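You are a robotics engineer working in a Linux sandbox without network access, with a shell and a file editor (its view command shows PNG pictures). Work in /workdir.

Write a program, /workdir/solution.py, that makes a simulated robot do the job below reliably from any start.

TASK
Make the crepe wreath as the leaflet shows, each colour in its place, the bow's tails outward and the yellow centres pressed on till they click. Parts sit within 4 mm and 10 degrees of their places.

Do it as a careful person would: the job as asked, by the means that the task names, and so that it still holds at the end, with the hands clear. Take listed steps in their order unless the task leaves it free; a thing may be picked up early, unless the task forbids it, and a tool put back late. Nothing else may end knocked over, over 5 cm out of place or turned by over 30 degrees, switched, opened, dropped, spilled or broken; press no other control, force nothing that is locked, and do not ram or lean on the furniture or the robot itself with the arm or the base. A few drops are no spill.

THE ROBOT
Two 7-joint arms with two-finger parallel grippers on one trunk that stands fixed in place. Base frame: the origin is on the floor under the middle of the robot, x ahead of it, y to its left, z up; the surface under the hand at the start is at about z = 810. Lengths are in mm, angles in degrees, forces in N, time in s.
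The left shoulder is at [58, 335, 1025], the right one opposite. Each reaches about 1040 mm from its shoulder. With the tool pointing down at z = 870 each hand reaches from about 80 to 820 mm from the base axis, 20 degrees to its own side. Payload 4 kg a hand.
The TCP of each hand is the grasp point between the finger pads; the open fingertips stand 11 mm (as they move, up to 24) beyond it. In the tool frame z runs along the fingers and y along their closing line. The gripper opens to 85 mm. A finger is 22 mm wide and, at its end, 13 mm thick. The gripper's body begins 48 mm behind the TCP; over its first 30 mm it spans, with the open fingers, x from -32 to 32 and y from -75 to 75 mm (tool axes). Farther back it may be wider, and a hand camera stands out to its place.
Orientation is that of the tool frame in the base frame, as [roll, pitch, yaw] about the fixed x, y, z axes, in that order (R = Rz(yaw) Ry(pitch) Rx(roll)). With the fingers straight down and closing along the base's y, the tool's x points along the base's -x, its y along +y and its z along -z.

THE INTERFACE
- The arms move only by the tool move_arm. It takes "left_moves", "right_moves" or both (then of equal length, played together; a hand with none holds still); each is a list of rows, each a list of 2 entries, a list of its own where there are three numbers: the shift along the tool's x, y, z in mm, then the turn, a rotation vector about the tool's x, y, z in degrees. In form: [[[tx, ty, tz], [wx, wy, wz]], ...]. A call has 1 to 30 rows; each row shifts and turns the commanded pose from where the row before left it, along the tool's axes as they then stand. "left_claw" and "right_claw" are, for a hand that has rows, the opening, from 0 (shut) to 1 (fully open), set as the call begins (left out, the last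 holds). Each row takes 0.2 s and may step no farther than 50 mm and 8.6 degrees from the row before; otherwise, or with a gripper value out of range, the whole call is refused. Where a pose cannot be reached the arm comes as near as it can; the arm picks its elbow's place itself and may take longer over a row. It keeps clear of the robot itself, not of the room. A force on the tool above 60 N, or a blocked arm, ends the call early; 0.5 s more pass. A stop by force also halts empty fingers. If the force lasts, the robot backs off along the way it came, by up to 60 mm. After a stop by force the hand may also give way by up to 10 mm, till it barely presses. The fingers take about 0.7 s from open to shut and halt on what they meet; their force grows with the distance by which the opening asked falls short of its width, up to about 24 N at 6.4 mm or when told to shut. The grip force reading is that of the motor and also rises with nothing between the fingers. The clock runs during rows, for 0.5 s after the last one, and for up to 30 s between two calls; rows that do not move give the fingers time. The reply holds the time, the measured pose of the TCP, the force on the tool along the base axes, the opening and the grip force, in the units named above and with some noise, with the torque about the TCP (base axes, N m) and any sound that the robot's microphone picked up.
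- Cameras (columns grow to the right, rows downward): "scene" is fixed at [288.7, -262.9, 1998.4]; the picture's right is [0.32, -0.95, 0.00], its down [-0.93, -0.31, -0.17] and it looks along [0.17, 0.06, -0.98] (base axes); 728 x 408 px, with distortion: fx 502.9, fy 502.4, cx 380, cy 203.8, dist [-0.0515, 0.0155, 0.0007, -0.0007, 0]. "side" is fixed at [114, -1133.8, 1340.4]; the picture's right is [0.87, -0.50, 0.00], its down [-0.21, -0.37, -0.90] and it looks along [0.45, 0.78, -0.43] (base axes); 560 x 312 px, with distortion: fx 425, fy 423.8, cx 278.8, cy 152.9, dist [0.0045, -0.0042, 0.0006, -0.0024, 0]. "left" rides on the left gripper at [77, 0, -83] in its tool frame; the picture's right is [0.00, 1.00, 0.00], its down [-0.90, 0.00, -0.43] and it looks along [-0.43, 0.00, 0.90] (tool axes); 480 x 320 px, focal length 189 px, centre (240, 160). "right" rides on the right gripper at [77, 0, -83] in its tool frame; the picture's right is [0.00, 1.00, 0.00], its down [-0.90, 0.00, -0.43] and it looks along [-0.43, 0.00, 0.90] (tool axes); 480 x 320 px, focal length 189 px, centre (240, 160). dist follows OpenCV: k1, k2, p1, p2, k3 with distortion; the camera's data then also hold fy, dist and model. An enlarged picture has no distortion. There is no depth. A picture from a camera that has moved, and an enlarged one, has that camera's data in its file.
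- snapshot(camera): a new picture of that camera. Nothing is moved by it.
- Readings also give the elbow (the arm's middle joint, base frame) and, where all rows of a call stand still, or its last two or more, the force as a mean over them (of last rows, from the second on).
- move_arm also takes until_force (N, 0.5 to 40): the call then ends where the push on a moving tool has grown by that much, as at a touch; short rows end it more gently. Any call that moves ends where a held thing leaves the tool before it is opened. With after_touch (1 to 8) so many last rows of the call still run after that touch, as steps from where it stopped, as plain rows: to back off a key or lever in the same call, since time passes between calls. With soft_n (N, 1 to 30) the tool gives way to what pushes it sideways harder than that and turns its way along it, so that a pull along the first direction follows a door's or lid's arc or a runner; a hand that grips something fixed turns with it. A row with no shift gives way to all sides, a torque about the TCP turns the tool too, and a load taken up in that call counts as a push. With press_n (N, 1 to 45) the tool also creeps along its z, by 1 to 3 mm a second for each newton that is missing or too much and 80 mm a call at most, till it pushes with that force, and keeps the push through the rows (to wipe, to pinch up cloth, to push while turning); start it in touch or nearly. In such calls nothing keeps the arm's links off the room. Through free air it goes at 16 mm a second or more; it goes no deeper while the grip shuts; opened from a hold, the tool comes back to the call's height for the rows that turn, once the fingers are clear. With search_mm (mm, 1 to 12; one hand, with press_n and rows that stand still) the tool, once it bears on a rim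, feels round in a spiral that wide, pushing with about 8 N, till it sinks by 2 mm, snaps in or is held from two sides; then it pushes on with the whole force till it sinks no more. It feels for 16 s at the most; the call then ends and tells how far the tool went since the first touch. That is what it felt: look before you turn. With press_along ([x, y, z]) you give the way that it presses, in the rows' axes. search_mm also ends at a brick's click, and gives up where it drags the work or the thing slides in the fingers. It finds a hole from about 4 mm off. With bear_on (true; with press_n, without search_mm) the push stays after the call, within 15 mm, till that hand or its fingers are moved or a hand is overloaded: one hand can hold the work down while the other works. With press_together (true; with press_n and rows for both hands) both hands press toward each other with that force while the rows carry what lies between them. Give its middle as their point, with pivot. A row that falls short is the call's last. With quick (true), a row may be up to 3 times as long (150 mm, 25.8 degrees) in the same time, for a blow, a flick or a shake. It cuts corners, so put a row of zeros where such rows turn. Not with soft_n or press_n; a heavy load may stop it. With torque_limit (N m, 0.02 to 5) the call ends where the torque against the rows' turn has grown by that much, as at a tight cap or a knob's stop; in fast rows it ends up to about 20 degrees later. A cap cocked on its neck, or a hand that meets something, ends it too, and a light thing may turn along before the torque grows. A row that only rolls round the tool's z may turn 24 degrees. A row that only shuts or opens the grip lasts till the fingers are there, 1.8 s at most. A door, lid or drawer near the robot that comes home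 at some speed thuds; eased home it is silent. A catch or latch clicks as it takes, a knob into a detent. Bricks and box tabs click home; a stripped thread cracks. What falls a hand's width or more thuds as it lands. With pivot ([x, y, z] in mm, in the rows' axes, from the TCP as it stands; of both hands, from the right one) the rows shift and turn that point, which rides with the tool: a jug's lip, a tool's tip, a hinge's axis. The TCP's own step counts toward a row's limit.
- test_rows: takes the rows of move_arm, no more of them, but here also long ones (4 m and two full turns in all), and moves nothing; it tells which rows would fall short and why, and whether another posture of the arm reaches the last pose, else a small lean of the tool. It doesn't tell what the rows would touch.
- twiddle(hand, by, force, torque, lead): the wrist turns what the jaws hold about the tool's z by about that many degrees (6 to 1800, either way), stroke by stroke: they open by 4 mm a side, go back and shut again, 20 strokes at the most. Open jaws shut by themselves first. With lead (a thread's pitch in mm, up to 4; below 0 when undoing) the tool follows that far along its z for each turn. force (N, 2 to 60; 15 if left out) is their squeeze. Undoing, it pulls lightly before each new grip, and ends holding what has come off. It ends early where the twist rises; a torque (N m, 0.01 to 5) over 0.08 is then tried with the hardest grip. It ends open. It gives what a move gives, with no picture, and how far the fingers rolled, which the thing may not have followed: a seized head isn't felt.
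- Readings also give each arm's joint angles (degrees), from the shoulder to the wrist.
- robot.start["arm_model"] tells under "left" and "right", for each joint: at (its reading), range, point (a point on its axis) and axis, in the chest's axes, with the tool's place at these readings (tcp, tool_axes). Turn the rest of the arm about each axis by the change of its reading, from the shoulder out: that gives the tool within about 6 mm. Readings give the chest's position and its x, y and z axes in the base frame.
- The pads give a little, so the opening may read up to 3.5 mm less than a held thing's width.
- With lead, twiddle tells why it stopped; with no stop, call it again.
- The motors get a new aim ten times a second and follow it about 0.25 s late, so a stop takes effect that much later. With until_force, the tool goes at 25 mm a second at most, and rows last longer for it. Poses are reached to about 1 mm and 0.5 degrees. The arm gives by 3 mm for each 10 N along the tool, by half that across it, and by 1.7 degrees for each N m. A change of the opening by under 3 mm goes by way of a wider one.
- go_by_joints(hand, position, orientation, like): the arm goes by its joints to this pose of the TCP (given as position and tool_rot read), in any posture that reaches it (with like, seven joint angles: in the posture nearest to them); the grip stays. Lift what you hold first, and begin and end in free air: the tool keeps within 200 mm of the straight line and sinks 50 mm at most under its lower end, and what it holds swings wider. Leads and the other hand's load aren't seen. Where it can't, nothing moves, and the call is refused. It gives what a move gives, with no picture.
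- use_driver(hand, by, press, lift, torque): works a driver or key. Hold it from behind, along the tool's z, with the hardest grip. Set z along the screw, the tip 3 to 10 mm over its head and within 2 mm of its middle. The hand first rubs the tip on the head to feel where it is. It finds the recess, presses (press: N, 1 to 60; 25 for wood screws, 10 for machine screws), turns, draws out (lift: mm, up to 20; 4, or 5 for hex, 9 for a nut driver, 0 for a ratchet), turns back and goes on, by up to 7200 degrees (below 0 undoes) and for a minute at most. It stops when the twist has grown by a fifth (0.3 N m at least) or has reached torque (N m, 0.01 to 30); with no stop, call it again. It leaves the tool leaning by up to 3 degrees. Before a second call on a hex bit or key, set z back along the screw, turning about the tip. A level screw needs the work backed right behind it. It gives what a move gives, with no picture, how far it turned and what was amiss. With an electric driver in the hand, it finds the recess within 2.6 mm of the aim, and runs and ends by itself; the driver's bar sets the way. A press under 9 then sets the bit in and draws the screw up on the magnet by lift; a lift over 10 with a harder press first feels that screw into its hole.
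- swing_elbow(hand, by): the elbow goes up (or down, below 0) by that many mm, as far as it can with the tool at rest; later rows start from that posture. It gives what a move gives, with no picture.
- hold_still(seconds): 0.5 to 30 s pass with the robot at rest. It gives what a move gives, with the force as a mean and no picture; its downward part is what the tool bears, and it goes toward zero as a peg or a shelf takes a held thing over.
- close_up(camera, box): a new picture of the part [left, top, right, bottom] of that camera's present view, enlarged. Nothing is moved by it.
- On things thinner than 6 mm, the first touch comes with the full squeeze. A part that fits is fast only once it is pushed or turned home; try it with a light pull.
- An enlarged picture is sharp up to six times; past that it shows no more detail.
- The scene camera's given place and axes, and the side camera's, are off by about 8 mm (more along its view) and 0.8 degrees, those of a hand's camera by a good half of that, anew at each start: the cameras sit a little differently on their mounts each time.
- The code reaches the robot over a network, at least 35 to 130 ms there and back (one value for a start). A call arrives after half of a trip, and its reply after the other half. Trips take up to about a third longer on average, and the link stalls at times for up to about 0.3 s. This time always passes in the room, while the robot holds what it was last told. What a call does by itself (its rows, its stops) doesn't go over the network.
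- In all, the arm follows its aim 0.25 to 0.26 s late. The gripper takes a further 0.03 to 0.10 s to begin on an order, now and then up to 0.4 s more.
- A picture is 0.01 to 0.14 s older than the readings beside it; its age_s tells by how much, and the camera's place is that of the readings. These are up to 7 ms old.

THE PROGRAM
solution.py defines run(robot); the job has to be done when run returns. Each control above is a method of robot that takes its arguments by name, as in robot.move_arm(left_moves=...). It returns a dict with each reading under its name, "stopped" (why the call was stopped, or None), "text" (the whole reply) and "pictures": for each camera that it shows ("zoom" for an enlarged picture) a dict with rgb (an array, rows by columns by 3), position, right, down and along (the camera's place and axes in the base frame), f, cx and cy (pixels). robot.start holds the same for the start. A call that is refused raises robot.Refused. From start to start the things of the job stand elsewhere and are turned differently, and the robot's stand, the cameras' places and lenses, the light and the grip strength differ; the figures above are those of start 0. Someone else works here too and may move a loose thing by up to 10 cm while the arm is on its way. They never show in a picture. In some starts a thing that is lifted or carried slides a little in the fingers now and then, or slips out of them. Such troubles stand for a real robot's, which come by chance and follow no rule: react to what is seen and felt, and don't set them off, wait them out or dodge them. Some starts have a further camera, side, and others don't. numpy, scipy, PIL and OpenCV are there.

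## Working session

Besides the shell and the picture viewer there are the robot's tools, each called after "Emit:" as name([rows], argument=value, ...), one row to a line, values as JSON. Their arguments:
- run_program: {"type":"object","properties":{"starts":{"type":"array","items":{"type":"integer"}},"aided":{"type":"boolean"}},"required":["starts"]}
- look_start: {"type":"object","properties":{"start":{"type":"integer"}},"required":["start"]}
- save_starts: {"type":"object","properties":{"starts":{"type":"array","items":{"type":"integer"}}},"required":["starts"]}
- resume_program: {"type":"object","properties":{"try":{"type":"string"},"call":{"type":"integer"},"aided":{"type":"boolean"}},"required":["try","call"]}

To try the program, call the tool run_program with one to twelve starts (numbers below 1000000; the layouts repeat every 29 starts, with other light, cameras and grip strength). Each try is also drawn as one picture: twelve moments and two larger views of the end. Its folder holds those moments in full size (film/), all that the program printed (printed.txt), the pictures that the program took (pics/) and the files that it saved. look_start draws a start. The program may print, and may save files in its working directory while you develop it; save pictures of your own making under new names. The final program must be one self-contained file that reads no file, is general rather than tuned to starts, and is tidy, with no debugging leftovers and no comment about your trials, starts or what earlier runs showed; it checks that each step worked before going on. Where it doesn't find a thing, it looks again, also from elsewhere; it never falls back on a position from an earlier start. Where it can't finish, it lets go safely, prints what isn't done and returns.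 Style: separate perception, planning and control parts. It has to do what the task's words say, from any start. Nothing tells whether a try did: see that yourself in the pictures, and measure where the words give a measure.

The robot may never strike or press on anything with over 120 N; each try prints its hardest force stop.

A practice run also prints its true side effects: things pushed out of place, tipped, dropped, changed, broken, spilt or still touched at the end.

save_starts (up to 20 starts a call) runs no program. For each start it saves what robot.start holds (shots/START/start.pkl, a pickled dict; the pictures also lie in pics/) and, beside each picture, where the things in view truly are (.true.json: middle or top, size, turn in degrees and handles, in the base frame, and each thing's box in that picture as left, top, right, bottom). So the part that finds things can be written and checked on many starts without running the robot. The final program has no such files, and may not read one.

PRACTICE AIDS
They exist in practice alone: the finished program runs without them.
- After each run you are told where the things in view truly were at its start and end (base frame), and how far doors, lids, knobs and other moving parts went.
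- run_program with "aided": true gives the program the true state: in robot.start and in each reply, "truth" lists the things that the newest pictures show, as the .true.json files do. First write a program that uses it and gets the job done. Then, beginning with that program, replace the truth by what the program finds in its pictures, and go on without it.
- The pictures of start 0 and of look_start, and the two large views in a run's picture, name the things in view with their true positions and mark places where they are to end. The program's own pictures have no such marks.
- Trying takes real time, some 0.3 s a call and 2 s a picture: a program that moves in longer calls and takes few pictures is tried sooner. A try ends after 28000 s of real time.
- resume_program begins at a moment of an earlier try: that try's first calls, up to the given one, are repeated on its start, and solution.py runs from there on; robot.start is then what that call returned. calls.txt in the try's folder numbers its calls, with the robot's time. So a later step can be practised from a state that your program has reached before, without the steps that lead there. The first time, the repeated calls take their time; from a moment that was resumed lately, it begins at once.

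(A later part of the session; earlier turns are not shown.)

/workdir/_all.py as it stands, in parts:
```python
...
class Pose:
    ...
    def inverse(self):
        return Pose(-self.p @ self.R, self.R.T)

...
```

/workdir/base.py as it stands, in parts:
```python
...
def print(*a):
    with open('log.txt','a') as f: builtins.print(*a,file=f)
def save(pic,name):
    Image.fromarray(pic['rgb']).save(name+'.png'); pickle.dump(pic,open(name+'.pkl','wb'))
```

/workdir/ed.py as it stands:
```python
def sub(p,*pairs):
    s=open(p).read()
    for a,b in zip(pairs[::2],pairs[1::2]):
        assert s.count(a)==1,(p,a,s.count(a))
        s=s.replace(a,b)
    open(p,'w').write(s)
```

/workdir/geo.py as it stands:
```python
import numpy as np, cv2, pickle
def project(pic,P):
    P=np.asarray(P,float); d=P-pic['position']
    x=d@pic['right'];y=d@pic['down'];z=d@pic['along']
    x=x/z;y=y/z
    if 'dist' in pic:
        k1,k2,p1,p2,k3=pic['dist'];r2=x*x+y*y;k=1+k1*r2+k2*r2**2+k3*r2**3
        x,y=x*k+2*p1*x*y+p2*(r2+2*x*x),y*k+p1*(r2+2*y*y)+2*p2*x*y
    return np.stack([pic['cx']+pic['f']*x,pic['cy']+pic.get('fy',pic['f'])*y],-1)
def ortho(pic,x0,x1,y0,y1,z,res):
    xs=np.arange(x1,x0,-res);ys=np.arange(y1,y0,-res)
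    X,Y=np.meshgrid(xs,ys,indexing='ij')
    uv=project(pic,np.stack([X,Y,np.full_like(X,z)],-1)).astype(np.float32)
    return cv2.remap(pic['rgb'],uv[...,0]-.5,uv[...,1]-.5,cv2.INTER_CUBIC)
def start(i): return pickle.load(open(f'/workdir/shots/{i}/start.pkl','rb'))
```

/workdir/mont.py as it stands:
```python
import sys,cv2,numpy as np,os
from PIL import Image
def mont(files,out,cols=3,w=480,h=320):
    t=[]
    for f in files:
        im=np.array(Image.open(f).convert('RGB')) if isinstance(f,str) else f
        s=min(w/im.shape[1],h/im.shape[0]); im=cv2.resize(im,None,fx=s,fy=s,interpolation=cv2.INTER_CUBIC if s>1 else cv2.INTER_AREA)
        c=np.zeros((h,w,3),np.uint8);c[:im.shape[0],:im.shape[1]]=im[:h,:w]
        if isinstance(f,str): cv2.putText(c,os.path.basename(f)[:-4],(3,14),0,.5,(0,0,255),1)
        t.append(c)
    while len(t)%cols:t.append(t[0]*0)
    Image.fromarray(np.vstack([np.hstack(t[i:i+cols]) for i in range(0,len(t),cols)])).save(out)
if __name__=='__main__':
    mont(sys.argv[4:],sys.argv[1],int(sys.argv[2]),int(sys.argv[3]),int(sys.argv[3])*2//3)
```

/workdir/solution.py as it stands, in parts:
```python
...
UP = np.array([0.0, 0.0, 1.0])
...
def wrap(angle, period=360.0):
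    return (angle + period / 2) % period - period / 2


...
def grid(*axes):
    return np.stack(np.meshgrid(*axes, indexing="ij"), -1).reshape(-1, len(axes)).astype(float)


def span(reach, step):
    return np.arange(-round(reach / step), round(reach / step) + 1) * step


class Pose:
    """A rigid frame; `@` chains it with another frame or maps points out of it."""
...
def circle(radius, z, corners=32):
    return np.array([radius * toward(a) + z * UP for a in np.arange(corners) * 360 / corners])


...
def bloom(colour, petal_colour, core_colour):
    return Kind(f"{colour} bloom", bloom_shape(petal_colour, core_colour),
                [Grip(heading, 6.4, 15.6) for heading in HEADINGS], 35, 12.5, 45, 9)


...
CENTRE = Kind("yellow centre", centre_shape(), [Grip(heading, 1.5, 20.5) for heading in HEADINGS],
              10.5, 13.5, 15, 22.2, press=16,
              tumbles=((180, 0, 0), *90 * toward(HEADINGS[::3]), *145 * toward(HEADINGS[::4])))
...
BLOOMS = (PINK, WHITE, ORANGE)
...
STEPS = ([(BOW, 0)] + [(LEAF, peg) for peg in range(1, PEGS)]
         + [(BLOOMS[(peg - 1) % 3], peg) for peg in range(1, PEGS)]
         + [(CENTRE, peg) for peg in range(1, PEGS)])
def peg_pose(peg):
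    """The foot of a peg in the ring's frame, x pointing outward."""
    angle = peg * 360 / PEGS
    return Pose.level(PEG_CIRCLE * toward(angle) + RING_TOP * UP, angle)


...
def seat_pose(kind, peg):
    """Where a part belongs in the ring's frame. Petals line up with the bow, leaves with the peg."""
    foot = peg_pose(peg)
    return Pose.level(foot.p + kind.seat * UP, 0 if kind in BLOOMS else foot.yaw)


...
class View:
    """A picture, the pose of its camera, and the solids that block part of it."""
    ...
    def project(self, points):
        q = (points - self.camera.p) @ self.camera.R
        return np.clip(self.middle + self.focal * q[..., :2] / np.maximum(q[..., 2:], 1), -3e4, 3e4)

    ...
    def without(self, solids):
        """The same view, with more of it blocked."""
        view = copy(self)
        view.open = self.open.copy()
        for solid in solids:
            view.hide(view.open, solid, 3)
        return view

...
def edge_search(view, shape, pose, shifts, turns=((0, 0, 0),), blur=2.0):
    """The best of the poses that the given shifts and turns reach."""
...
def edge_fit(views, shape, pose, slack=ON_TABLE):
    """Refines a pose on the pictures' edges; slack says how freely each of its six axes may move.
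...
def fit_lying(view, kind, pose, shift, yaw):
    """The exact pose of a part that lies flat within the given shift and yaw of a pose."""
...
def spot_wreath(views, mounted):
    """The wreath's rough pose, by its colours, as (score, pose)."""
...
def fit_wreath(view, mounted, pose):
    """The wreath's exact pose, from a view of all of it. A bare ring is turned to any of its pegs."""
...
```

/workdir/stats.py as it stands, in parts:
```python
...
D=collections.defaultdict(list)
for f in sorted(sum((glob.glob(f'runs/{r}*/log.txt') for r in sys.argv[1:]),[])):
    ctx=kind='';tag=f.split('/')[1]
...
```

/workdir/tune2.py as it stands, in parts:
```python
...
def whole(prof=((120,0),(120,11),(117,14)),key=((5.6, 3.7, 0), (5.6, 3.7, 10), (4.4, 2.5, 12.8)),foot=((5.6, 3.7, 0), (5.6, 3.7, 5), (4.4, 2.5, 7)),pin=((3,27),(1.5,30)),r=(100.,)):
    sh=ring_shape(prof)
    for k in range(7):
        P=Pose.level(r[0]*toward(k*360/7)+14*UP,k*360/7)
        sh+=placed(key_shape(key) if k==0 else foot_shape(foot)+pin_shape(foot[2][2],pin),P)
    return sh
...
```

Emit:
run_program(starts=[300,301,302,303,304,305,306,307,308,309,310,311], aided=false)

```text
start 300: the program ran to its end; ended at 1143 s after 610 calls; force stops 0; side effects: none; picture: runs/023_start300/film.png
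truly, at the start (base frame, mm): wreath ring middle [561.0, -324.0, 832.0], turned -81.0 degrees; leaf pair middle [336.0, -275.0, 814.0], turned -8.0 degrees; pink crepe bloom middle [359.0, -99.0, 816.0], turned 149.0 degrees; leaf pair middle [555.0, -534.0, 814.0], turned -105.0 degrees; white crepe bloom middle [279.0, 55.0, 816.0], turned 126.0 degrees; leaf pair middle [225.0, -446.0, 814.0], turned 162.0 degrees; orange crepe bloom middle [593.0, 18.0, 816.0], turned -100.0 degrees; leaf pair middle [630.0, -736.0, 814.0], turned 36.0 degrees; pink crepe bloom middle [757.0, 91.0, 816.0], turned 88.0 degrees; leaf pair middle [471.0, -706.0, 814.0], turned -7.0 degrees; white crepe bloom middle [614.0, -92.0, 816.0], turned -91.0 degrees; leaf pair middle [253.0, -616.0, 814.0], turned -55.0 degrees; orange crepe bloom middle [462.0, 186.0, 816.0], turned 87.0 degrees; crepe bow middle [803.0, -641.0, 820.0], turned -42.0 degrees; small flower centre middle [670.0, 22.0, 817.0], turned -93.0 degrees; small flower centre middle [448.0, -69.0, 817.0], turned 86.0 degrees
truly, at the end (base frame, mm): wreath ring middle [564.0, -324.0, 832.0], turned -82.0 degrees; leaf pair middle [572.0, -224.0, 828.0], turned 85.0 degrees; pink crepe bloom middle [513.0, -410.0, 839.0], turned 98.0 degrees; leaf pair middle [600.0, -417.0, 828.0], turned -69.0 degrees; white crepe bloom middle [572.0, -224.0, 839.0], turned 95.0 degrees; leaf pair middle [491.0, -255.0, 828.0], turned 137.0 degrees; orange crepe bloom middle [659.0, -354.0, 839.0], turned -128.0 degrees; leaf pair middle [647.0, -268.0, 828.0], turned 34.0 degrees; pink crepe bloom middle [647.0, -268.0, 839.0], turned 99.0 degrees; leaf pair middle [513.0, -410.0, 828.0], turned 60.0 degrees; white crepe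 bloom middle [600.0, -417.0, 839.0], turned -126.0 degrees; leaf pair middle [659.0, -354.0, 828.0], turned -18.0 degrees; orange crepe bloom middle [490.0, -255.0, 839.0], turned 49.0 degrees; crepe bow middle [445.0, -340.0, 834.0], turned -172.0 degrees; small flower centre middle [572.0, -224.0, 853.0], turned -113.0 degrees; small flower centre middle [659.0, -354.0, 853.0], turned 43.0 degrees

start 301: the program ran to its end; ended at 949 s after 546 calls; force stops 0; side effects: none; picture: runs/023_start301/film.png
truly, at the start (base frame, mm): wreath ring middle [688.0, -194.0, 832.0], turned -97.0 degrees; leaf pair middle [530.0, -416.0, 814.0], turned -79.0 degrees; pink crepe bloom middle [816.0, 199.0, 816.0], turned 11.0 degrees; leaf pair middle [602.0, -450.0, 814.0], turned -79.0 degrees; white crepe bloom middle [674.0, 280.0, 816.0], turned -141.0 degrees; leaf pair middle [663.0, -589.0, 814.0], turned 18.0 degrees; orange crepe bloom middle [751.0, 31.0, 816.0], turned 79.0 degrees; leaf pair middle [444.0, -282.0, 814.0], turned -103.0 degrees; pink crepe bloom middle [564.0, 42.0, 816.0], turned -92.0 degrees; leaf pair middle [524.0, -636.0, 814.0], turned 0.0 degrees; white crepe bloom middle [579.0, 160.0, 816.0], turned -34.0 degrees; leaf pair middle [429.0, -517.0, 814.0], turned 79.0 degrees; orange crepe bloom middle [446.0, -134.0, 816.0], turned -28.0 degrees; crepe bow middle [705.0, -478.0, 820.0], turned 179.0 degrees; small flower centre middle [668.0, 65.0, 817.0], turned 28.0 degrees; small flower centre middle [417.0, 107.0, 817.0], turned 78.0 degrees
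truly, at the end (base frame, mm): wreath ring middle [692.0, -193.0, 832.0], turned -97.0 degrees; leaf pair middle [641.0, -107.0, 828.0], turned -61.0 degrees; pink crepe bloom middle [788.0, -162.0, 839.0], turned -52.0 degrees; leaf pair middle [776.0, -248.0, 828.0], turned -33.0 degrees; white crepe bloom middle [727.0, -99.0, 839.0], turned -142.0 degrees; leaf pair middle [788.0, -162.0, 828.0], turned 19.0 degrees; orange crepe bloom middle [641.0, -108.0, 839.0], turned 83.0 degrees; leaf pair middle [727.0, -100.0, 828.0], turned -110.0 degrees; pink crepe bloom middle [620.0, -262.0, 839.0], turned -143.0 degrees; leaf pair middle [621.0, -262.0, 828.0], turned 44.0 degrees; white crepe bloom middle [702.0, -292.0, 839.0], turned -52.0 degrees; leaf pair middle [702.0, -293.0, 828.0], turned 95.0 degrees; orange crepe bloom middle [776.0, -248.0, 839.0], turned -53.0 degrees; crepe bow middle [574.0, -177.0, 834.0], turned 172.0 degrees; small flower centre middle [776.0, -248.0, 853.0], turned 10.0 degrees; small flower centre middle [702.0, -293.0, 853.0], turned 39.0 degrees

start 302: the program ran to its end; ended at 895 s after 511 calls; force stops 0; side effects: none; picture: runs/023_start302/film.png
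truly, at the start (base frame, mm): wreath ring middle [569.0, -137.0, 832.0], turned -87.0 degrees; leaf pair middle [315.0, -297.0, 814.0], turned -175.0 degrees; pink crepe bloom middle [551.0, 49.0, 816.0], turned -92.0 degrees; leaf pair middle [484.0, -425.0, 814.0], turned 8.0 degrees; white crepe bloom middle [755.0, 191.0, 816.0], turned -173.0 degrees; leaf pair middle [592.0, -400.0, 814.0], turned -107.0 degrees; orange crepe bloom middle [455.0, 301.0, 816.0], turned -88.0 degrees; leaf pair middle [297.0, -540.0, 814.0], turned 25.0 degrees; pink crepe bloom middle [544.0, 170.0, 816.0], turned 98.0 degrees; leaf pair middle [784.0, -556.0, 814.0], turned -156.0 degrees; white crepe bloom middle [660.0, 70.0, 816.0], turned 54.0 degrees; leaf pair middle [479.0, -558.0, 814.0], turned 7.0 degrees; orange crepe bloom middle [399.0, 157.0, 816.0], turned 23.0 degrees; crepe bow middle [682.0, -402.0, 820.0], turned 180.0 degrees; small flower centre middle [671.0, 205.0, 817.0], turned 13.0 degrees; small flower centre middle [352.0, -25.0, 817.0], turned 56.0 degrees
truly, at the end (base frame, mm): wreath ring middle [572.0, -137.0, 832.0], turned -87.0 degrees; leaf pair middle [590.0, -38.0, 828.0], turned -100.0 degrees; pink crepe bloom middle [513.0, -218.0, 839.0], turned -133.0 degrees; leaf pair middle [513.0, -218.0, 828.0], turned 54.0 degrees; white crepe bloom middle [589.0, -38.0, 839.0], turned -177.0 degrees; leaf pair middle [598.0, -233.0, 828.0], turned -74.0 degrees; orange crepe bloom middle [506.0, -62.0, 839.0], turned -132.0 degrees; leaf pair middle [660.0, -89.0, 828.0], turned 28.0 degrees; pink crepe bloom middle [660.0, -89.0, 839.0], turned 93.0 degrees; leaf pair middle [506.0, -62.0, 828.0], turned -47.0 degrees; white crepe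 bloom middle [598.0, -233.0, 839.0], turned 47.0 degrees; leaf pair middle [664.0, -176.0, 828.0], turned -23.0 degrees; orange crepe bloom middle [664.0, -176.0, 839.0], turned -42.0 degrees; crepe bow middle [452.0, -142.0, 834.0], turned -177.0 degrees; small flower centre middle [589.0, -38.0, 853.0], turned -10.0 degrees; small flower centre middle [664.0, -176.0, 853.0], turned 29.0 degrees

start 303: the program ran to its end; ended at 1088 s after 596 calls; force stops 0; side effects: none; picture: runs/023_start303/film.png
truly, at the start (base frame, mm): wreath ring middle [597.0, -246.0, 832.0], turned -88.0 degrees; leaf pair middle [539.0, -570.0, 814.0], turned 94.0 degrees; pink crepe bloom middle [553.0, -51.0, 816.0], turned 103.0 degrees; leaf pair middle [670.0, -537.0, 814.0], turned -141.0 degrees; white crepe bloom middle [638.0, 266.0, 816.0], turned 51.0 degrees; leaf pair middle [713.0, -686.0, 814.0], turned -62.0 degrees; orange crepe bloom middle [364.0, -44.0, 816.0], turned 135.0 degrees; leaf pair middle [400.0, -536.0, 814.0], turned 169.0 degrees; pink crepe bloom middle [658.0, 97.0, 816.0], turned 80.0 degrees; leaf pair middle [304.0, -646.0, 814.0], turned 85.0 degrees; white crepe bloom middle [661.0, -17.0, 816.0], turned -20.0 degrees; leaf pair middle [537.0, -693.0, 814.0], turned -133.0 degrees; orange crepe bloom middle [423.0, -146.0, 816.0], turned 89.0 degrees; crepe bow middle [801.0, -527.0, 820.0], turned 99.0 degrees; small flower centre middle [460.0, -68.0, 817.0], turned -89.0 degrees; small flower centre middle [497.0, 35.0, 817.0], turned -64.0 degrees
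truly, at the end (base frame, mm): wreath ring middle [598.0, -244.0, 832.0], turned -88.0 degrees; leaf pair middle [624.0, -340.0, 828.0], turned 103.0 degrees; pink crepe bloom middle [539.0, -324.0, 839.0], turned 91.0 degrees; leaf pair middle [616.0, -146.0, 828.0], turned -100.0 degrees; white crepe bloom middle [616.0, -146.0, 839.0], turned 2.0 degrees; leaf pair middle [533.0, -168.0, 828.0], turned -49.0 degrees; orange crepe bloom middle [532.0, -169.0, 839.0], turned 91.0 degrees; leaf pair middle [539.0, -324.0, 828.0], turned -127.0 degrees; pink crepe bloom middle [686.0, -197.0, 839.0], turned 47.0 degrees; leaf pair middle [686.0, -197.0, 828.0], turned -152.0 degrees; white crepe bloom middle [624.0, -340.0, 839.0], turned -43.0 degrees; leaf pair middle [690.0, -284.0, 828.0], turned -24.0 degrees; orange crepe bloom middle [690.0, -284.0, 839.0], turned 92.0 degrees; crepe bow middle [478.0, -248.0, 834.0], turned -178.0 degrees; small flower centre middle [690.0, -284.0, 853.0], turned -97.0 degrees; small flower centre middle [686.0, -197.0, 853.0], turned -66.0 degrees

start 304: the program ran to its end; ended at 860 s after 512 calls; force stops 0; side effects: none; picture: runs/023_start304/film.png
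truly, at the start (base frame, mm): wreath ring middle [660.0, -179.0, 832.0], turned 0.0 degrees; leaf pair middle [478.0, -442.0, 814.0], turned 66.0 degrees; pink crepe bloom middle [608.0, 290.0, 816.0], turned 65.0 degrees; leaf pair middle [572.0, -403.0, 814.0], turned -107.0 degrees; white crepe bloom middle [541.0, 164.0, 816.0], turned -12.0 degrees; leaf pair middle [668.0, -417.0, 814.0], turned 75.0 degrees; orange crepe bloom middle [743.0, 106.0, 816.0], turned 23.0 degrees; leaf pair middle [584.0, -563.0, 814.0], turned 17.0 degrees; pink crepe bloom middle [464.0, -135.0, 816.0], turned -5.0 degrees; leaf pair middle [479.0, -643.0, 814.0], turned 3.0 degrees; white crepe bloom middle [688.0, 1.0, 816.0], turned -173.0 degrees; leaf pair middle [947.0, -421.0, 814.0], turned 71.0 degrees; orange crepe bloom middle [561.0, 50.0, 816.0], turned -111.0 degrees; crepe bow middle [756.0, -365.0, 820.0], turned 177.0 degrees; small flower centre middle [720.0, 215.0, 817.0], turned 40.0 degrees; small flower centre middle [612.0, 203.0, 817.0], turned -74.0 degrees
truly, at the end (base frame, mm): wreath ring middle [662.0, -179.0, 832.0], turned 0.0 degrees; leaf pair middle [705.0, -89.0, 828.0], turned 65.0 degrees; pink crepe bloom middle [618.0, -90.0, 839.0], turned 45.0 degrees; leaf pair middle [564.0, -157.0, 828.0], turned -14.0 degrees; white crepe bloom middle [759.0, -157.0, 839.0], turned -46.0 degrees; leaf pair middle [618.0, -89.0, 828.0], turned 116.0 degrees; orange crepe bloom middle [583.0, -242.0, 839.0], turned -1.0 degrees; leaf pair middle [759.0, -157.0, 828.0], turned 13.0 degrees; pink crepe bloom middle [740.0, -242.0, 839.0], turned -44.0 degrees; leaf pair middle [740.0, -242.0, 828.0], turned -38.0 degrees; white crepe bloom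 middle [564.0, -157.0, 839.0], turned -179.0 degrees; leaf pair middle [583.0, -242.0, 828.0], turned 38.0 degrees; orange crepe bloom middle [705.0, -89.0, 839.0], turned -134.0 degrees; crepe bow middle [661.0, -299.0, 834.0], turned -90.0 degrees; small flower centre middle [564.0, -157.0, 853.0], turned 12.0 degrees; small flower centre middle [618.0, -89.0, 853.0], turned -95.0 degrees

start 305: the program ran to its end; ended at 922 s after 530 calls; force stops 0; side effects: none; picture: runs/023_start305/film.png
truly, at the start (base frame, mm): wreath ring middle [673.0, -292.0, 832.0], turned -88.0 degrees; leaf pair middle [742.0, -520.0, 814.0], turned 109.0 degrees; pink crepe bloom middle [655.0, -25.0, 816.0], turned -88.0 degrees; leaf pair middle [605.0, -514.0, 814.0], turned -101.0 degrees; white crepe bloom middle [599.0, 173.0, 816.0], turned 3.0 degrees; leaf pair middle [492.0, -285.0, 814.0], turned -66.0 degrees; orange crepe bloom middle [723.0, 229.0, 816.0], turned 144.0 degrees; leaf pair middle [396.0, -343.0, 814.0], turned -83.0 degrees; pink crepe bloom middle [429.0, 173.0, 816.0], turned -13.0 degrees; leaf pair middle [752.0, -639.0, 814.0], turned 22.0 degrees; white crepe bloom middle [766.0, 5.0, 816.0], turned -53.0 degrees; leaf pair middle [914.0, -758.0, 814.0], turned -178.0 degrees; orange crepe bloom middle [511.0, -6.0, 816.0], turned -125.0 degrees; crepe bow middle [903.0, -530.0, 820.0], turned -15.0 degrees; small flower centre middle [422.0, -107.0, 817.0], turned -50.0 degrees; small flower centre middle [619.0, 57.0, 817.0], turned 54.0 degrees
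truly, at the end (base frame, mm): wreath ring middle [675.0, -290.0, 832.0], turned -87.0 degrees; leaf pair middle [767.0, -330.0, 828.0], turned 158.0 degrees; pink crepe bloom middle [763.0, -243.0, 839.0], turned -88.0 degrees; leaf pair middle [763.0, -243.0, 828.0], turned -152.0 degrees; white crepe bloom middle [701.0, -387.0, 839.0], turned -41.0 degrees; leaf pair middle [702.0, -386.0, 828.0], turned -75.0 degrees; orange crepe bloom middle [609.0, -215.0, 839.0], turned 90.0 degrees; leaf pair middle [616.0, -371.0, 828.0], turned -125.0 degrees; pink crepe bloom middle [616.0, -372.0, 839.0], turned -86.0 degrees; leaf pair middle [693.0, -192.0, 828.0], turned 79.0 degrees; white crepe bloom middle [693.0, -192.0, 839.0], turned -88.0 degrees; leaf pair middle [609.0, -215.0, 828.0], turned 130.0 degrees; orange crepe bloom middle [767.0, -330.0, 839.0], turned -178.0 degrees; crepe bow middle [555.0, -296.0, 834.0], turned -177.0 degrees; small flower centre middle [616.0, -371.0, 853.0], turned -85.0 degrees; small flower centre middle [763.0, -243.0, 853.0], turned 38.0 degrees

start 306: the program ran to its end; ended at 934 s after 542 calls; force stops 0; side effects: none; picture: runs/023_start306/film.png
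truly, at the start (base frame, mm): wreath ring middle [623.0, -231.0, 832.0], turned 9.0 degrees; leaf pair middle [307.0, -548.0, 814.0], turned -172.0 degrees; pink crepe bloom middle [694.0, 225.0, 816.0], turned 90.0 degrees; leaf pair middle [906.0, -553.0, 814.0], turned -64.0 degrees; white crepe bloom middle [454.0, 223.0, 816.0], turned -159.0 degrees; leaf pair middle [538.0, -470.0, 814.0], turned -74.0 degrees; orange crepe bloom middle [582.0, 123.0, 816.0], turned -3.0 degrees; leaf pair middle [411.0, -405.0, 814.0], turned -104.0 degrees; pink crepe bloom middle [560.0, 284.0, 816.0], turned 4.0 degrees; leaf pair middle [482.0, -633.0, 814.0], turned 97.0 degrees; white crepe bloom middle [554.0, 25.0, 816.0], turned -157.0 degrees; leaf pair middle [634.0, -522.0, 814.0], turned -94.0 degrees; orange crepe bloom middle [386.0, -238.0, 816.0], turned -151.0 degrees; crepe bow middle [778.0, -546.0, 820.0], turned 71.0 degrees; small flower centre middle [394.0, -134.0, 817.0], turned -126.0 degrees; small flower centre middle [689.0, -64.0, 817.0], turned 49.0 degrees
truly, at the end (base frame, mm): wreath ring middle [624.0, -232.0, 832.0], turned 9.0 degrees; leaf pair middle [718.0, -195.0, 828.0], turned -158.0 degrees; pink crepe bloom middle [568.0, -150.0, 839.0], turned 54.0 degrees; leaf pair middle [557.0, -306.0, 828.0], turned 47.0 degrees; white crepe bloom middle [525.0, -225.0, 839.0], turned 145.0 degrees; leaf pair middle [525.0, -225.0, 828.0], turned -4.0 degrees; orange crepe bloom middle [556.0, -306.0, 839.0], turned -36.0 degrees; leaf pair middle [653.0, -137.0, 828.0], turned -106.0 degrees; pink crepe bloom middle [711.0, -282.0, 839.0], turned -36.0 degrees; leaf pair middle [712.0, -282.0, 828.0], turned 150.0 degrees;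 white crepe bloom middle [717.0, -195.0, 839.0], turned -172.0 degrees; leaf pair middle [568.0, -150.0, 828.0], turned -56.0 degrees; orange crepe bloom middle [653.0, -136.0, 839.0], turned -171.0 degrees; crepe bow middle [642.0, -350.0, 834.0], turned -81.0 degrees; small flower centre middle [711.0, -282.0, 853.0], turned -155.0 degrees; small flower centre middle [557.0, -306.0, 853.0], turned 21.0 degrees

start 307: the program ran to its end; ended at 998 s after 550 calls; force stops 0; side effects: none; picture: runs/023_start307/film.png
truly, at the start (base frame, mm): wreath ring middle [558.0, -100.0, 832.0], turned -90.0 degrees; leaf pair middle [821.0, -446.0, 814.0], turned 36.0 degrees; pink crepe bloom middle [596.0, 142.0, 816.0], turned -88.0 degrees; leaf pair middle [517.0, -345.0, 814.0], turned 105.0 degrees; white crepe bloom middle [516.0, 256.0, 816.0], turned -107.0 degrees; leaf pair middle [631.0, -268.0, 814.0], turned -176.0 degrees; orange crepe bloom middle [398.0, 419.0, 816.0], turned 93.0 degrees; leaf pair middle [580.0, -612.0, 814.0], turned -107.0 degrees; pink crepe bloom middle [378.0, -14.0, 816.0], turned 19.0 degrees; leaf pair middle [412.0, -340.0, 814.0], turned -68.0 degrees; white crepe bloom middle [437.0, 143.0, 816.0], turned 77.0 degrees; leaf pair middle [750.0, -612.0, 814.0], turned -64.0 degrees; orange crepe bloom middle [784.0, 306.0, 816.0], turned 61.0 degrees; crepe bow middle [650.0, -355.0, 820.0], turned 174.0 degrees; small flower centre middle [701.0, 91.0, 817.0], turned 120.0 degrees; small flower centre middle [410.0, 295.0, 817.0], turned 159.0 degrees
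truly, at the end (base frame, mm): wreath ring middle [557.0, -99.0, 832.0], turned -90.0 degrees; leaf pair middle [495.0, -20.0, 828.0], turned 128.0 degrees; pink crepe bloom middle [648.0, -56.0, 839.0], turned -91.0 degrees; leaf pair middle [646.0, -143.0, 828.0], turned 154.0 degrees; white crepe bloom middle [580.0, -2.0, 839.0], turned -136.0 degrees; leaf pair middle [494.0, -176.0, 828.0], turned -129.0 degrees; orange crepe bloom middle [495.0, -21.0, 839.0], turned 44.0 degrees; leaf pair middle [578.0, -196.0, 828.0], turned -77.0 degrees; pink crepe bloom middle [494.0, -177.0, 839.0], turned 1.0 degrees; leaf pair middle [648.0, -56.0, 828.0], turned 25.0 degrees; white crepe bloom middle [578.0, -196.0, 839.0], turned 44.0 degrees; leaf pair middle [580.0, -2.0, 828.0], turned 76.0 degrees; orange crepe bloom middle [647.0, -143.0, 839.0], turned 44.0 degrees; crepe bow middle [438.0, -98.0, 834.0], turned -180.0 degrees; small flower centre middle [580.0, -2.0, 853.0], turned 121.0 degrees; small flower centre middle [647.0, -143.0, 853.0], turned 124.0 degrees

start 308: the program ran to its end; ended at 835 s after 496 calls; force stops 0; side effects: none; picture: runs/023_start308/film.png
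truly, at the start (base frame, mm): wreath ring middle [566.0, -176.0, 832.0], turned -171.0 degrees; leaf pair middle [443.0, -462.0, 814.0], turned -99.0 degrees; pink crepe bloom middle [528.0, 43.0, 816.0], turned 83.0 degrees; leaf pair middle [846.0, -582.0, 814.0], turned 76.0 degrees; white crepe bloom middle [623.0, 235.0, 816.0], turned -13.0 degrees; leaf pair middle [552.0, -399.0, 814.0], turned -95.0 degrees; orange crepe bloom middle [507.0, 256.0, 816.0], turned 156.0 degrees; leaf pair middle [459.0, -651.0, 814.0], turned 11.0 degrees; pink crepe bloom middle [510.0, 371.0, 816.0], turned 25.0 degrees; leaf pair middle [616.0, -664.0, 814.0], turned -116.0 degrees; white crepe bloom middle [349.0, 104.0, 816.0], turned 1.0 degrees; leaf pair middle [315.0, -397.0, 814.0], turned 39.0 degrees; orange crepe bloom middle [299.0, -96.0, 816.0], turned -128.0 degrees; crepe bow middle [661.0, -408.0, 820.0], turned -170.0 degrees; small flower centre middle [423.0, 54.0, 817.0], turned 105.0 degrees; small flower centre middle [458.0, 111.0, 817.0], turned -53.0 degrees
truly, at the end (base frame, mm): wreath ring middle [567.0, -174.0, 832.0], turned -171.0 degrees; leaf pair middle [625.0, -256.0, 828.0], turned -56.0 degrees; pink crepe bloom middle [625.0, -256.0, 839.0], turned 54.0 degrees; leaf pair middle [635.0, -100.0, 828.0], turned 47.0 degrees; white crepe bloom middle [667.0, -181.0, 839.0], turned -37.0 degrees; leaf pair middle [480.0, -125.0, 828.0], turned -31.0 degrees; orange crepe bloom middle [635.0, -100.0, 839.0], turned 144.0 degrees; leaf pair middle [475.0, -212.0, 828.0], turned 22.0 degrees; pink crepe bloom middle [480.0, -124.0, 839.0], turned -34.0 degrees; leaf pair middle [539.0, -270.0, 828.0], turned -107.0 degrees; white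 crepe bloom middle [475.0, -212.0, 839.0], turned -38.0 degrees; leaf pair middle [668.0, -181.0, 828.0], turned 176.0 degrees; orange crepe bloom middle [538.0, -270.0, 839.0], turned -171.0 degrees; crepe bow middle [548.0, -56.0, 834.0], turned 99.0 degrees; small flower centre middle [475.0, -211.0, 853.0], turned 83.0 degrees; small flower centre middle [481.0, -125.0, 853.0], turned -72.0 degrees

start 309: the program ran to its end; ended at 981 s after 506 calls; force stops 0; side effects: none; picture: runs/023_start309/film.png
truly, at the start (base frame, mm): wreath ring middle [580.0, -136.0, 832.0], turned -94.0 degrees; leaf pair middle [378.0, -174.0, 814.0], turned -66.0 degrees; pink crepe bloom middle [562.0, 74.0, 816.0], turned -86.0 degrees; leaf pair middle [548.0, -340.0, 814.0], turned -126.0 degrees; white crepe bloom middle [465.0, 71.0, 816.0], turned 108.0 degrees; leaf pair middle [604.0, -462.0, 814.0], turned 135.0 degrees; orange crepe bloom middle [760.0, 149.0, 816.0], turned 9.0 degrees; leaf pair middle [484.0, -495.0, 814.0], turned -38.0 degrees; pink crepe bloom middle [473.0, 219.0, 816.0], turned 168.0 degrees; leaf pair middle [281.0, -463.0, 814.0], turned 155.0 degrees; white crepe bloom middle [646.0, 194.0, 816.0], turned -113.0 degrees; leaf pair middle [552.0, -623.0, 814.0], turned 27.0 degrees; orange crepe bloom middle [364.0, -56.0, 816.0], turned -104.0 degrees; crepe bow middle [729.0, -583.0, 820.0], turned -99.0 degrees; small flower centre middle [330.0, 192.0, 817.0], turned 48.0 degrees; small flower centre middle [535.0, 296.0, 817.0], turned -92.0 degrees
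truly, at the end (base frame, mm): wreath ring middle [583.0, -134.0, 832.0], turned -94.0 degrees; leaf pair middle [599.0, -233.0, 828.0], turned -82.0 degrees; pink crepe bloom middle [515.0, -208.0, 839.0], turned -93.0 degrees; leaf pair middle [612.0, -39.0, 828.0], turned -107.0 degrees; white crepe bloom middle [598.0, -233.0, 839.0], turned 82.0 degrees; leaf pair middle [670.0, -184.0, 828.0], turned 151.0 degrees; orange crepe bloom middle [670.0, -184.0, 839.0], turned -4.0 degrees; leaf pair middle [515.0, -208.0, 828.0], turned 48.0 degrees; pink crepe bloom middle [675.0, -97.0, 839.0], turned 131.0 degrees; leaf pair middle [525.0, -53.0, 828.0], turned 124.0 degrees; white crepe bloom middle [611.0, -38.0, 839.0], turned -140.0 degrees; leaf pair middle [675.0, -97.0, 828.0], turned 25.0 degrees; orange crepe bloom middle [526.0, -52.0, 839.0], turned -93.0 degrees; crepe bow middle [463.0, -126.0, 834.0], turned 176.0 degrees; small flower centre middle [598.0, -233.0, 853.0], turned -3.0 degrees; small flower centre middle [611.0, -39.0, 853.0], turned -150.0 degrees

start 310: the program ran to its end; ended at 820 s after 490 calls; force stops 0; side effects: none; picture: runs/023_start310/film.png
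truly, at the start (base frame, mm): wreath ring middle [658.0, -200.0, 832.0], turned -90.0 degrees; leaf pair middle [530.0, -368.0, 814.0], turned 178.0 degrees; pink crepe bloom middle [773.0, -19.0, 816.0], turned -11.0 degrees; leaf pair middle [444.0, -206.0, 814.0], turned -179.0 degrees; white crepe bloom middle [643.0, 235.0, 816.0], turned -60.0 degrees; leaf pair middle [665.0, -401.0, 814.0], turned 112.0 degrees; orange crepe bloom middle [887.0, 134.0, 816.0], turned 9.0 degrees; leaf pair middle [600.0, -683.0, 814.0], turned -92.0 degrees; pink crepe bloom middle [663.0, 111.0, 816.0], turned 75.0 degrees; leaf pair middle [794.0, -670.0, 814.0], turned -163.0 degrees; white crepe bloom middle [476.0, -49.0, 816.0], turned -76.0 degrees; leaf pair middle [479.0, -664.0, 814.0], turned 149.0 degrees; orange crepe bloom middle [630.0, -23.0, 816.0], turned 10.0 degrees; crepe bow middle [455.0, -517.0, 820.0], turned -93.0 degrees; small flower centre middle [410.0, 103.0, 817.0], turned -19.0 degrees; small flower centre middle [376.0, 35.0, 817.0], turned 30.0 degrees
truly, at the end (base frame, mm): wreath ring middle [661.0, -200.0, 832.0], turned -90.0 degrees; leaf pair middle [598.0, -278.0, 828.0], turned -129.0 degrees; pink crepe bloom middle [751.0, -156.0, 839.0], turned 0.0 degrees; leaf pair middle [751.0, -156.0, 828.0], turned -154.0 degrees; white crepe bloom middle [683.0, -102.0, 839.0], turned -90.0 degrees; leaf pair middle [683.0, -297.0, 828.0], turned 101.0 degrees; orange crepe bloom middle [598.0, -122.0, 839.0], turned 0.0 degrees; leaf pair middle [683.0, -102.0, 828.0], turned -103.0 degrees; pink crepe bloom middle [599.0, -278.0, 839.0], turned 45.0 degrees; leaf pair middle [598.0, -121.0, 828.0], turned -52.0 degrees; white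 crepe bloom middle [683.0, -297.0, 839.0], turned -92.0 degrees; leaf pair middle [751.0, -243.0, 828.0], turned 154.0 degrees; orange crepe bloom middle [751.0, -243.0, 839.0], turned 0.0 degrees; crepe bow middle [541.0, -200.0, 834.0], turned -180.0 degrees; small flower centre middle [751.0, -243.0, 853.0], turned -60.0 degrees; small flower centre middle [683.0, -297.0, 853.0], turned -17.0 degrees

start 311: the program ran to its end; ended at 927 s after 524 calls; force stops 0; side effects: none; picture: runs/023_start311/film.png
truly, at the start (base frame, mm): wreath ring middle [452.0, -169.0, 832.0], turned 178.0 degrees; leaf pair middle [472.0, -400.0, 814.0], turned 5.0 degrees; pink crepe bloom middle [678.0, -209.0, 816.0], turned -7.0 degrees; leaf pair middle [700.0, -707.0, 814.0], turned 88.0 degrees; white crepe bloom middle [633.0, 157.0, 816.0], turned -171.0 degrees; leaf pair middle [877.0, -493.0, 814.0], turned 174.0 degrees; orange crepe bloom middle [772.0, 77.0, 816.0], turned 44.0 degrees; leaf pair middle [622.0, -433.0, 814.0], turned -111.0 degrees; pink crepe bloom middle [329.0, 17.0, 816.0], turned 174.0 degrees; leaf pair middle [522.0, -682.0, 814.0], turned 71.0 degrees; white crepe bloom middle [648.0, -12.0, 816.0], turned -92.0 degrees; leaf pair middle [661.0, -586.0, 814.0], turned 10.0 degrees; orange crepe bloom middle [520.0, 38.0, 816.0], turned -28.0 degrees; crepe bow middle [423.0, -559.0, 820.0], turned -91.0 degrees; small flower centre middle [409.0, 6.0, 817.0], turned -38.0 degrees; small flower centre middle [474.0, 130.0, 817.0], turned 145.0 degrees
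truly, at the end (base frame, mm): wreath ring middle [452.0, -169.0, 832.0], turned 178.0 degrees; leaf pair middle [353.0, -188.0, 828.0], turned 11.0 degrees; pink crepe bloom middle [492.0, -260.0, 839.0], turned -3.0 degrees; leaf pair middle [549.0, -194.0, 828.0], turned 169.0 degrees; white crepe bloom middle [549.0, -194.0, 839.0], turned 178.0 degrees; leaf pair middle [532.0, -109.0, 828.0], turned -143.0 degrees; orange crepe bloom middle [532.0, -109.0, 839.0], turned -2.0 degrees; leaf pair middle [493.0, -260.0, 828.0], turned -67.0 degrees; pink crepe bloom middle [376.0, -104.0, 839.0], turned 178.0 degrees; leaf pair middle [375.0, -104.0, 828.0], turned 140.0 degrees; white crepe bloom middle [354.0, -188.0, 839.0], turned -92.0 degrees; leaf pair middle [406.0, -257.0, 828.0], turned 62.0 degrees; orange crepe bloom middle [405.0, -258.0, 839.0], turned -49.0 degrees; crepe bow middle [455.0, -50.0, 834.0], turned 88.0 degrees; small flower centre middle [376.0, -104.0, 853.0], turned -50.0 degrees; small flower centre middle [354.0, -188.0, 853.0], turned 126.0 degrees
```

```bash
cd /workdir; ls runs/023_start300 runs/023_start300/film; ls runs/023_start300/pics | tail -8; wc -c runs/023_start3*/printed.txt; tail -5 runs/023_start300/calls.txt | cut -c1-250; cat meas.py | head -30
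```

```text
runs/023_start300:
calls.txt
film
film.png
pics
printed.txt
solution.py

runs/023_start300/film:
00_0s.png
01_42s.png
02_101s.png
03_147s.png
04_204s.png
05_256s.png
06_360s.png
07_449s.png
08_616s.png
09_865s.png
10_1009s.png
11_1143s.png
657_zoom.json
657_zoom.png
658_zoom.json
658_zoom.png
659_zoom.json
659_zoom.png
660_zoom.json
660_zoom.png
0 runs/023_start300/printed.txt
0 runs/023_start301/printed.txt
0 runs/023_start302/printed.txt
0 runs/023_start303/printed.txt
0 runs/023_start304/printed.txt
0 runs/023_start305/printed.txt
0 runs/023_start306/printed.txt
0 runs/023_start307/printed.txt
0 runs/023_start308/printed.txt
0 runs/023_start309/printed.txt
0 runs/023_start310/printed.txt
0 runs/023_start311/printed.txt
0 total
606 1135.8 s close_up
607 1136.4 s close_up
608 1136.9 s close_up
609 1138.7 s move_arm
610 1142.6 s move_arm
from geo import *
from mont import mont
from PIL import Image
def L(n,d='runs/004_start0'): return pickle.load(open(f'{d}/{n}.pkl','rb'))
def back(pic,uv,z):
    uv=np.asarray(uv,float)
    r=pic['along']+((uv[...,0]-pic['cx'])/pic['f'])[...,None]*pic['right']+((uv[...,1]-pic['cy'])/pic['f'])[...,None]*pic['down']
    return pic['position']+r*((z-pic['position'][2])/r[...,2])[...,None]
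def grid(pic,c,z,half,res):
    im=ortho(pic,c[0]-half,c[0]+half,c[1]-half,c[1]+half,z,res).copy()
    n=im.shape[0]
    st=5 if half<30 else 10
    for k in np.arange(-100,100,st):
        q=int((k+half)/res)
        if 0<=q<n:
            im[q,::3]=(0,0,255) if k==0 else (255,255,255); im[::3,q]=(0,0,255) if k==0 else (255,255,255)
    return im
if __name__=='__main__':
  t=[grid(L('b1'),(450,-421),819,15,.05),grid(L('b2'),(450,-421),819,15,.05),grid(L('d1'),(511,144),823,15,.05),grid(L('d2'),(511,144),823,15,.05),grid(L('e1'),(374,88),820,15,.05),grid(L('c1'),(580,-425),825,50,1/6),grid(L('a1'),(449,-202),824,15,.05),grid(L('a2'),(487,-130),824,15,.05),grid(L('a2'),(487,-130),852,15,.05)]
  mont(t,'pics/m.png',3,600,600)
```

```bash
cd /workdir; cat > endcheck.py <<'EOF'
"""Measures the end of runs from their last close-ups: each centre against its own bloom."""
import sys, glob, json, numpy as np, cv2
from PIL import Image
import solution as S
from solution import *
def load(f):
    j=json.load(open(f[:-4]+'.json')); rgb=np.array(Image.open(f).convert('RGB'))
    cam=Pose(j['position'],np.array([j['right'],j['down'],j['along']]).T)
    return View(dict(rgb=rgb,f=j['f'],cx=j['cx'],cy=j['cy']),cam)
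tiles=[]
for d in sorted(sum((glob.glob(f'runs/{r}*') for r in sys.argv[1:]),[])):
    fs=sorted(glob.glob(d+'/pics/*.png'),key=lambda f:int(f.split('/')[-1].split('_')[0]))
    views=[load(f) for f in fs[-8:]]; mounted={s:0.0 for s in STEPS}
    k=max(i for i,f in enumerate(fs) if 'zoom' not in f)
    rough=spot_wreath([load(fs[k])],mounted)[1]; whole=load(fs[k+1]); ring,sh=fit_wreath(whole,mounted,rough)
    out=[]
    for peg in range(1,7):
        v=views[1+peg]; kind=BLOOMS[(peg-1)%3]
        foot=ring@peg_pose(peg)
        b,bs=fit_lying(v.without([(ring@seat_pose(CENTRE,peg))@(CENTRE.shape[-1].points*[1.15,1.15,1])]),kind,ring@seat_pose(kind,peg),5,12)
        c0=Pose(b.p+(CENTRE.seat-kind.seat)*UP)
        c,(cs,)=edge_fit([v],CENTRE.shape,edge_search(v,CENTRE.shape,c0,grid([0],[0],span(8,.5))),np.array([.02,.02,20,1e-3,1e-3,1e-3]))
        out.append('%+.1fmm/%+.0fdeg'%(c.p[2]-c0.p[2],wrap(b.yaw-ring.yaw,45)))
    print(d[5:],'fit %.2f'%sh,' '.join(out), '' if len(fs)-k==9 else 'extra looks')
    t=whole.rgb.astype(np.uint8); u=whole.project(ring@circle(160,20)); lo=u.min(0).clip(0).astype(int); hi=u.max(0).astype(int)
    t=cv2.resize(t[lo[1]:hi[1],lo[0]:hi[0]],(360,330)); cv2.putText(t,d.split('start')[1],(4,22),0,.7,(0,0,0),2); tiles.append(t)
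while len(tiles)%4: tiles.append(tiles[0]*0)
Image.fromarray(np.vstack([np.hstack(tiles[i:i+4]) for i in range(0,len(tiles),4)])).save('m.png')
EOF
cat runs/023_start300/pics/660_zoom.json | head -c 500; echo; python endcheck.py 023
```

```text
{"position": [544.1, -169.9, 1112.8], "right": [-0.7086, -0.7056, 0.0022], "down": [-0.7011, 0.7038, -0.1149], "along": [0.0795, -0.083, -0.9934], "f": 755.2, "cx": -38.0, "cy": 120.0, "age_s": 0.054}
023_start300 fit 0.28 +1.9mm/+0deg +3.0mm/+1deg -0.3mm/-2deg -0.1mm/+0deg +9.2mm/-2deg +0.2mm/-5deg 
023_start301 fit 0.51 -0.1mm/-1deg +0.3mm/-0deg -0.3mm/-1deg -0.7mm/+0deg +0.4mm/+0deg -4.9mm/+0deg 
023_start302 fit 0.48 +0.9mm/-1deg +4.2mm/-0deg -2.7mm/+1deg -0.0mm/-0deg -0.1mm/+0deg +2.5mm/-0deg 
023_start303 fit 0.35 -0.3mm/-5deg +7.3mm/-0deg +2.3mm/-0deg +0.3mm/-0deg -0.8mm/-1deg -0.4mm/-2deg 
023_start304 fit 0.88 -0.3mm/+0deg +0.6mm/-1deg -0.1mm/+1deg -2.0mm/-0deg -0.5mm/+1deg +0.2mm/-1deg 
023_start305 fit 0.40 +7.0mm/+1deg +1.4mm/-1deg -0.5mm/-0deg -0.5mm/-0deg -0.6mm/-0deg +2.2mm/-3deg 
023_start306 fit 0.95 +0.7mm/+0deg -0.1mm/-1deg -0.2mm/+1deg +0.1mm/+1deg +0.8mm/+1deg -0.0mm/+0deg 
023_start307 fit 0.85 +0.4mm/+1deg +1.0mm/-1deg +0.6mm/-1deg +0.4mm/-1deg +0.7mm/-1deg +0.5mm/-1deg 
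023_start308 fit 0.76 +2.3mm/+2deg -0.9mm/-2deg +1.5mm/-0deg +1.2mm/-0deg +1.3mm/-1deg -0.1mm/+0deg 
023_start309 fit 0.88 +0.4mm/+1deg +0.8mm/-5deg +0.4mm/+0deg +0.4mm/+0deg +0.5mm/-2deg +0.4mm/+1deg 
023_start310 fit 0.34 +0.2mm/-0deg -0.4mm/-1deg -0.2mm/-0deg -0.6mm/-1deg +1.1mm/-0deg -4.5mm/-0deg 
023_start311 fit 0.91 +0.2mm/-0deg +0.4mm/+0deg +0.1mm/-2deg -0.6mm/-2deg -0.2mm/-0deg -0.7mm/+0deg 
```

```bash
cd /workdir; python - <<'EOF'
from ed import sub
sub('endcheck.py','''        v=views[1+peg]; kind=BLOOMS[(peg-1)%3]
        foot=ring@peg_pose(peg)
        b,bs=fit_lying(v.without([(ring@seat_pose(CENTRE,peg))@(CENTRE.shape[-1].points*[1.15,1.15,1])]),kind,ring@seat_pose(kind,peg),5,12)
''','''        v=views[1+peg]; kind=BLOOMS[(peg-1)%3]
        foot=ring@peg_pose(peg)
        yaw=wrap(fit_lying(v,kind,ring@seat_pose(kind,peg),7,12)[0].yaw-ring.yaw,45)
        for f in fs[:k][::-1]:
            if 'zoom' not in f: continue
            j=json.load(open(f[:-4]+'.json')); cam=Pose(j['position'],np.array([j['right'],j['down'],j['along']]).T)
            q=cam.inverse()@(foot.p+15*UP); u=np.array([j['cx'],j['cy']])+j['f']*q[:2]/q[2]
            if 0<q[2]<260 and abs(u[0]-240)<45 and abs(u[1]-160)<45: break
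        v=load(f)
        b,bs=fit_lying(v,kind,ring@seat_pose(kind,peg),12,12)
        b=edge_fit([v],kind.shape[:3],b,np.array([5,5,5,1e-3,1e-3,5]))[0]
''',"wrap(b.yaw-ring.yaw,45)))","yaw))")
EOF
python endcheck.py 023
```

```text
023_start300 fit 0.28 +0.8mm/-1deg +0.6mm/+1deg +0.4mm/-2deg +0.1mm/-3deg +0.1mm/-2deg -0.7mm/-1deg 
023_start301 fit 0.51 -1.0mm/-1deg -0.2mm/+0deg +0.5mm/-1deg +1.3mm/+0deg -3.0mm/+0deg +0.9mm/+0deg 
023_start302 fit 0.48 +1.1mm/-1deg -0.2mm/-0deg +0.8mm/+1deg +0.6mm/-0deg +0.3mm/+0deg +1.3mm/-0deg 
023_start303 fit 0.35 +0.8mm/-2deg +0.9mm/-0deg +0.4mm/-0deg +0.5mm/+2deg +0.0mm/-1deg -0.0mm/-2deg 
023_start304 fit 0.88 +0.9mm/+0deg +0.6mm/-1deg +0.8mm/+1deg +0.2mm/-0deg -0.9mm/+1deg -1.1mm/-1deg 
023_start305 fit 0.40 +0.8mm/+1deg +0.2mm/+1deg +0.8mm/-0deg +0.6mm/-0deg +0.7mm/-0deg +1.9mm/-3deg 
023_start306 fit 0.95 +0.7mm/+0deg -0.1mm/-1deg -0.2mm/+1deg +0.5mm/+1deg +0.9mm/+1deg -0.3mm/+0deg 
023_start307 fit 0.85 +0.2mm/+1deg -0.6mm/-1deg -0.3mm/-1deg +1.2mm/-1deg +1.0mm/-1deg -0.0mm/-1deg 
023_start308 fit 0.76 -0.4mm/+2deg +0.2mm/-2deg -0.0mm/-0deg +1.1mm/-0deg +0.6mm/-1deg +0.6mm/+0deg 
023_start309 fit 0.88 +0.1mm/+1deg -0.5mm/-5deg +0.5mm/+0deg +0.2mm/+0deg +0.1mm/-2deg +0.1mm/+1deg 
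023_start310 fit 0.34 +0.5mm/+0deg +0.1mm/-2deg +0.7mm/-0deg +0.6mm/-1deg -0.3mm/-0deg -0.6mm/-0deg 
023_start311 fit 0.91 -0.1mm/-0deg +0.6mm/+0deg +0.1mm/-2deg -0.5mm/-2deg +0.6mm/-0deg -0.2mm/+0deg 
```

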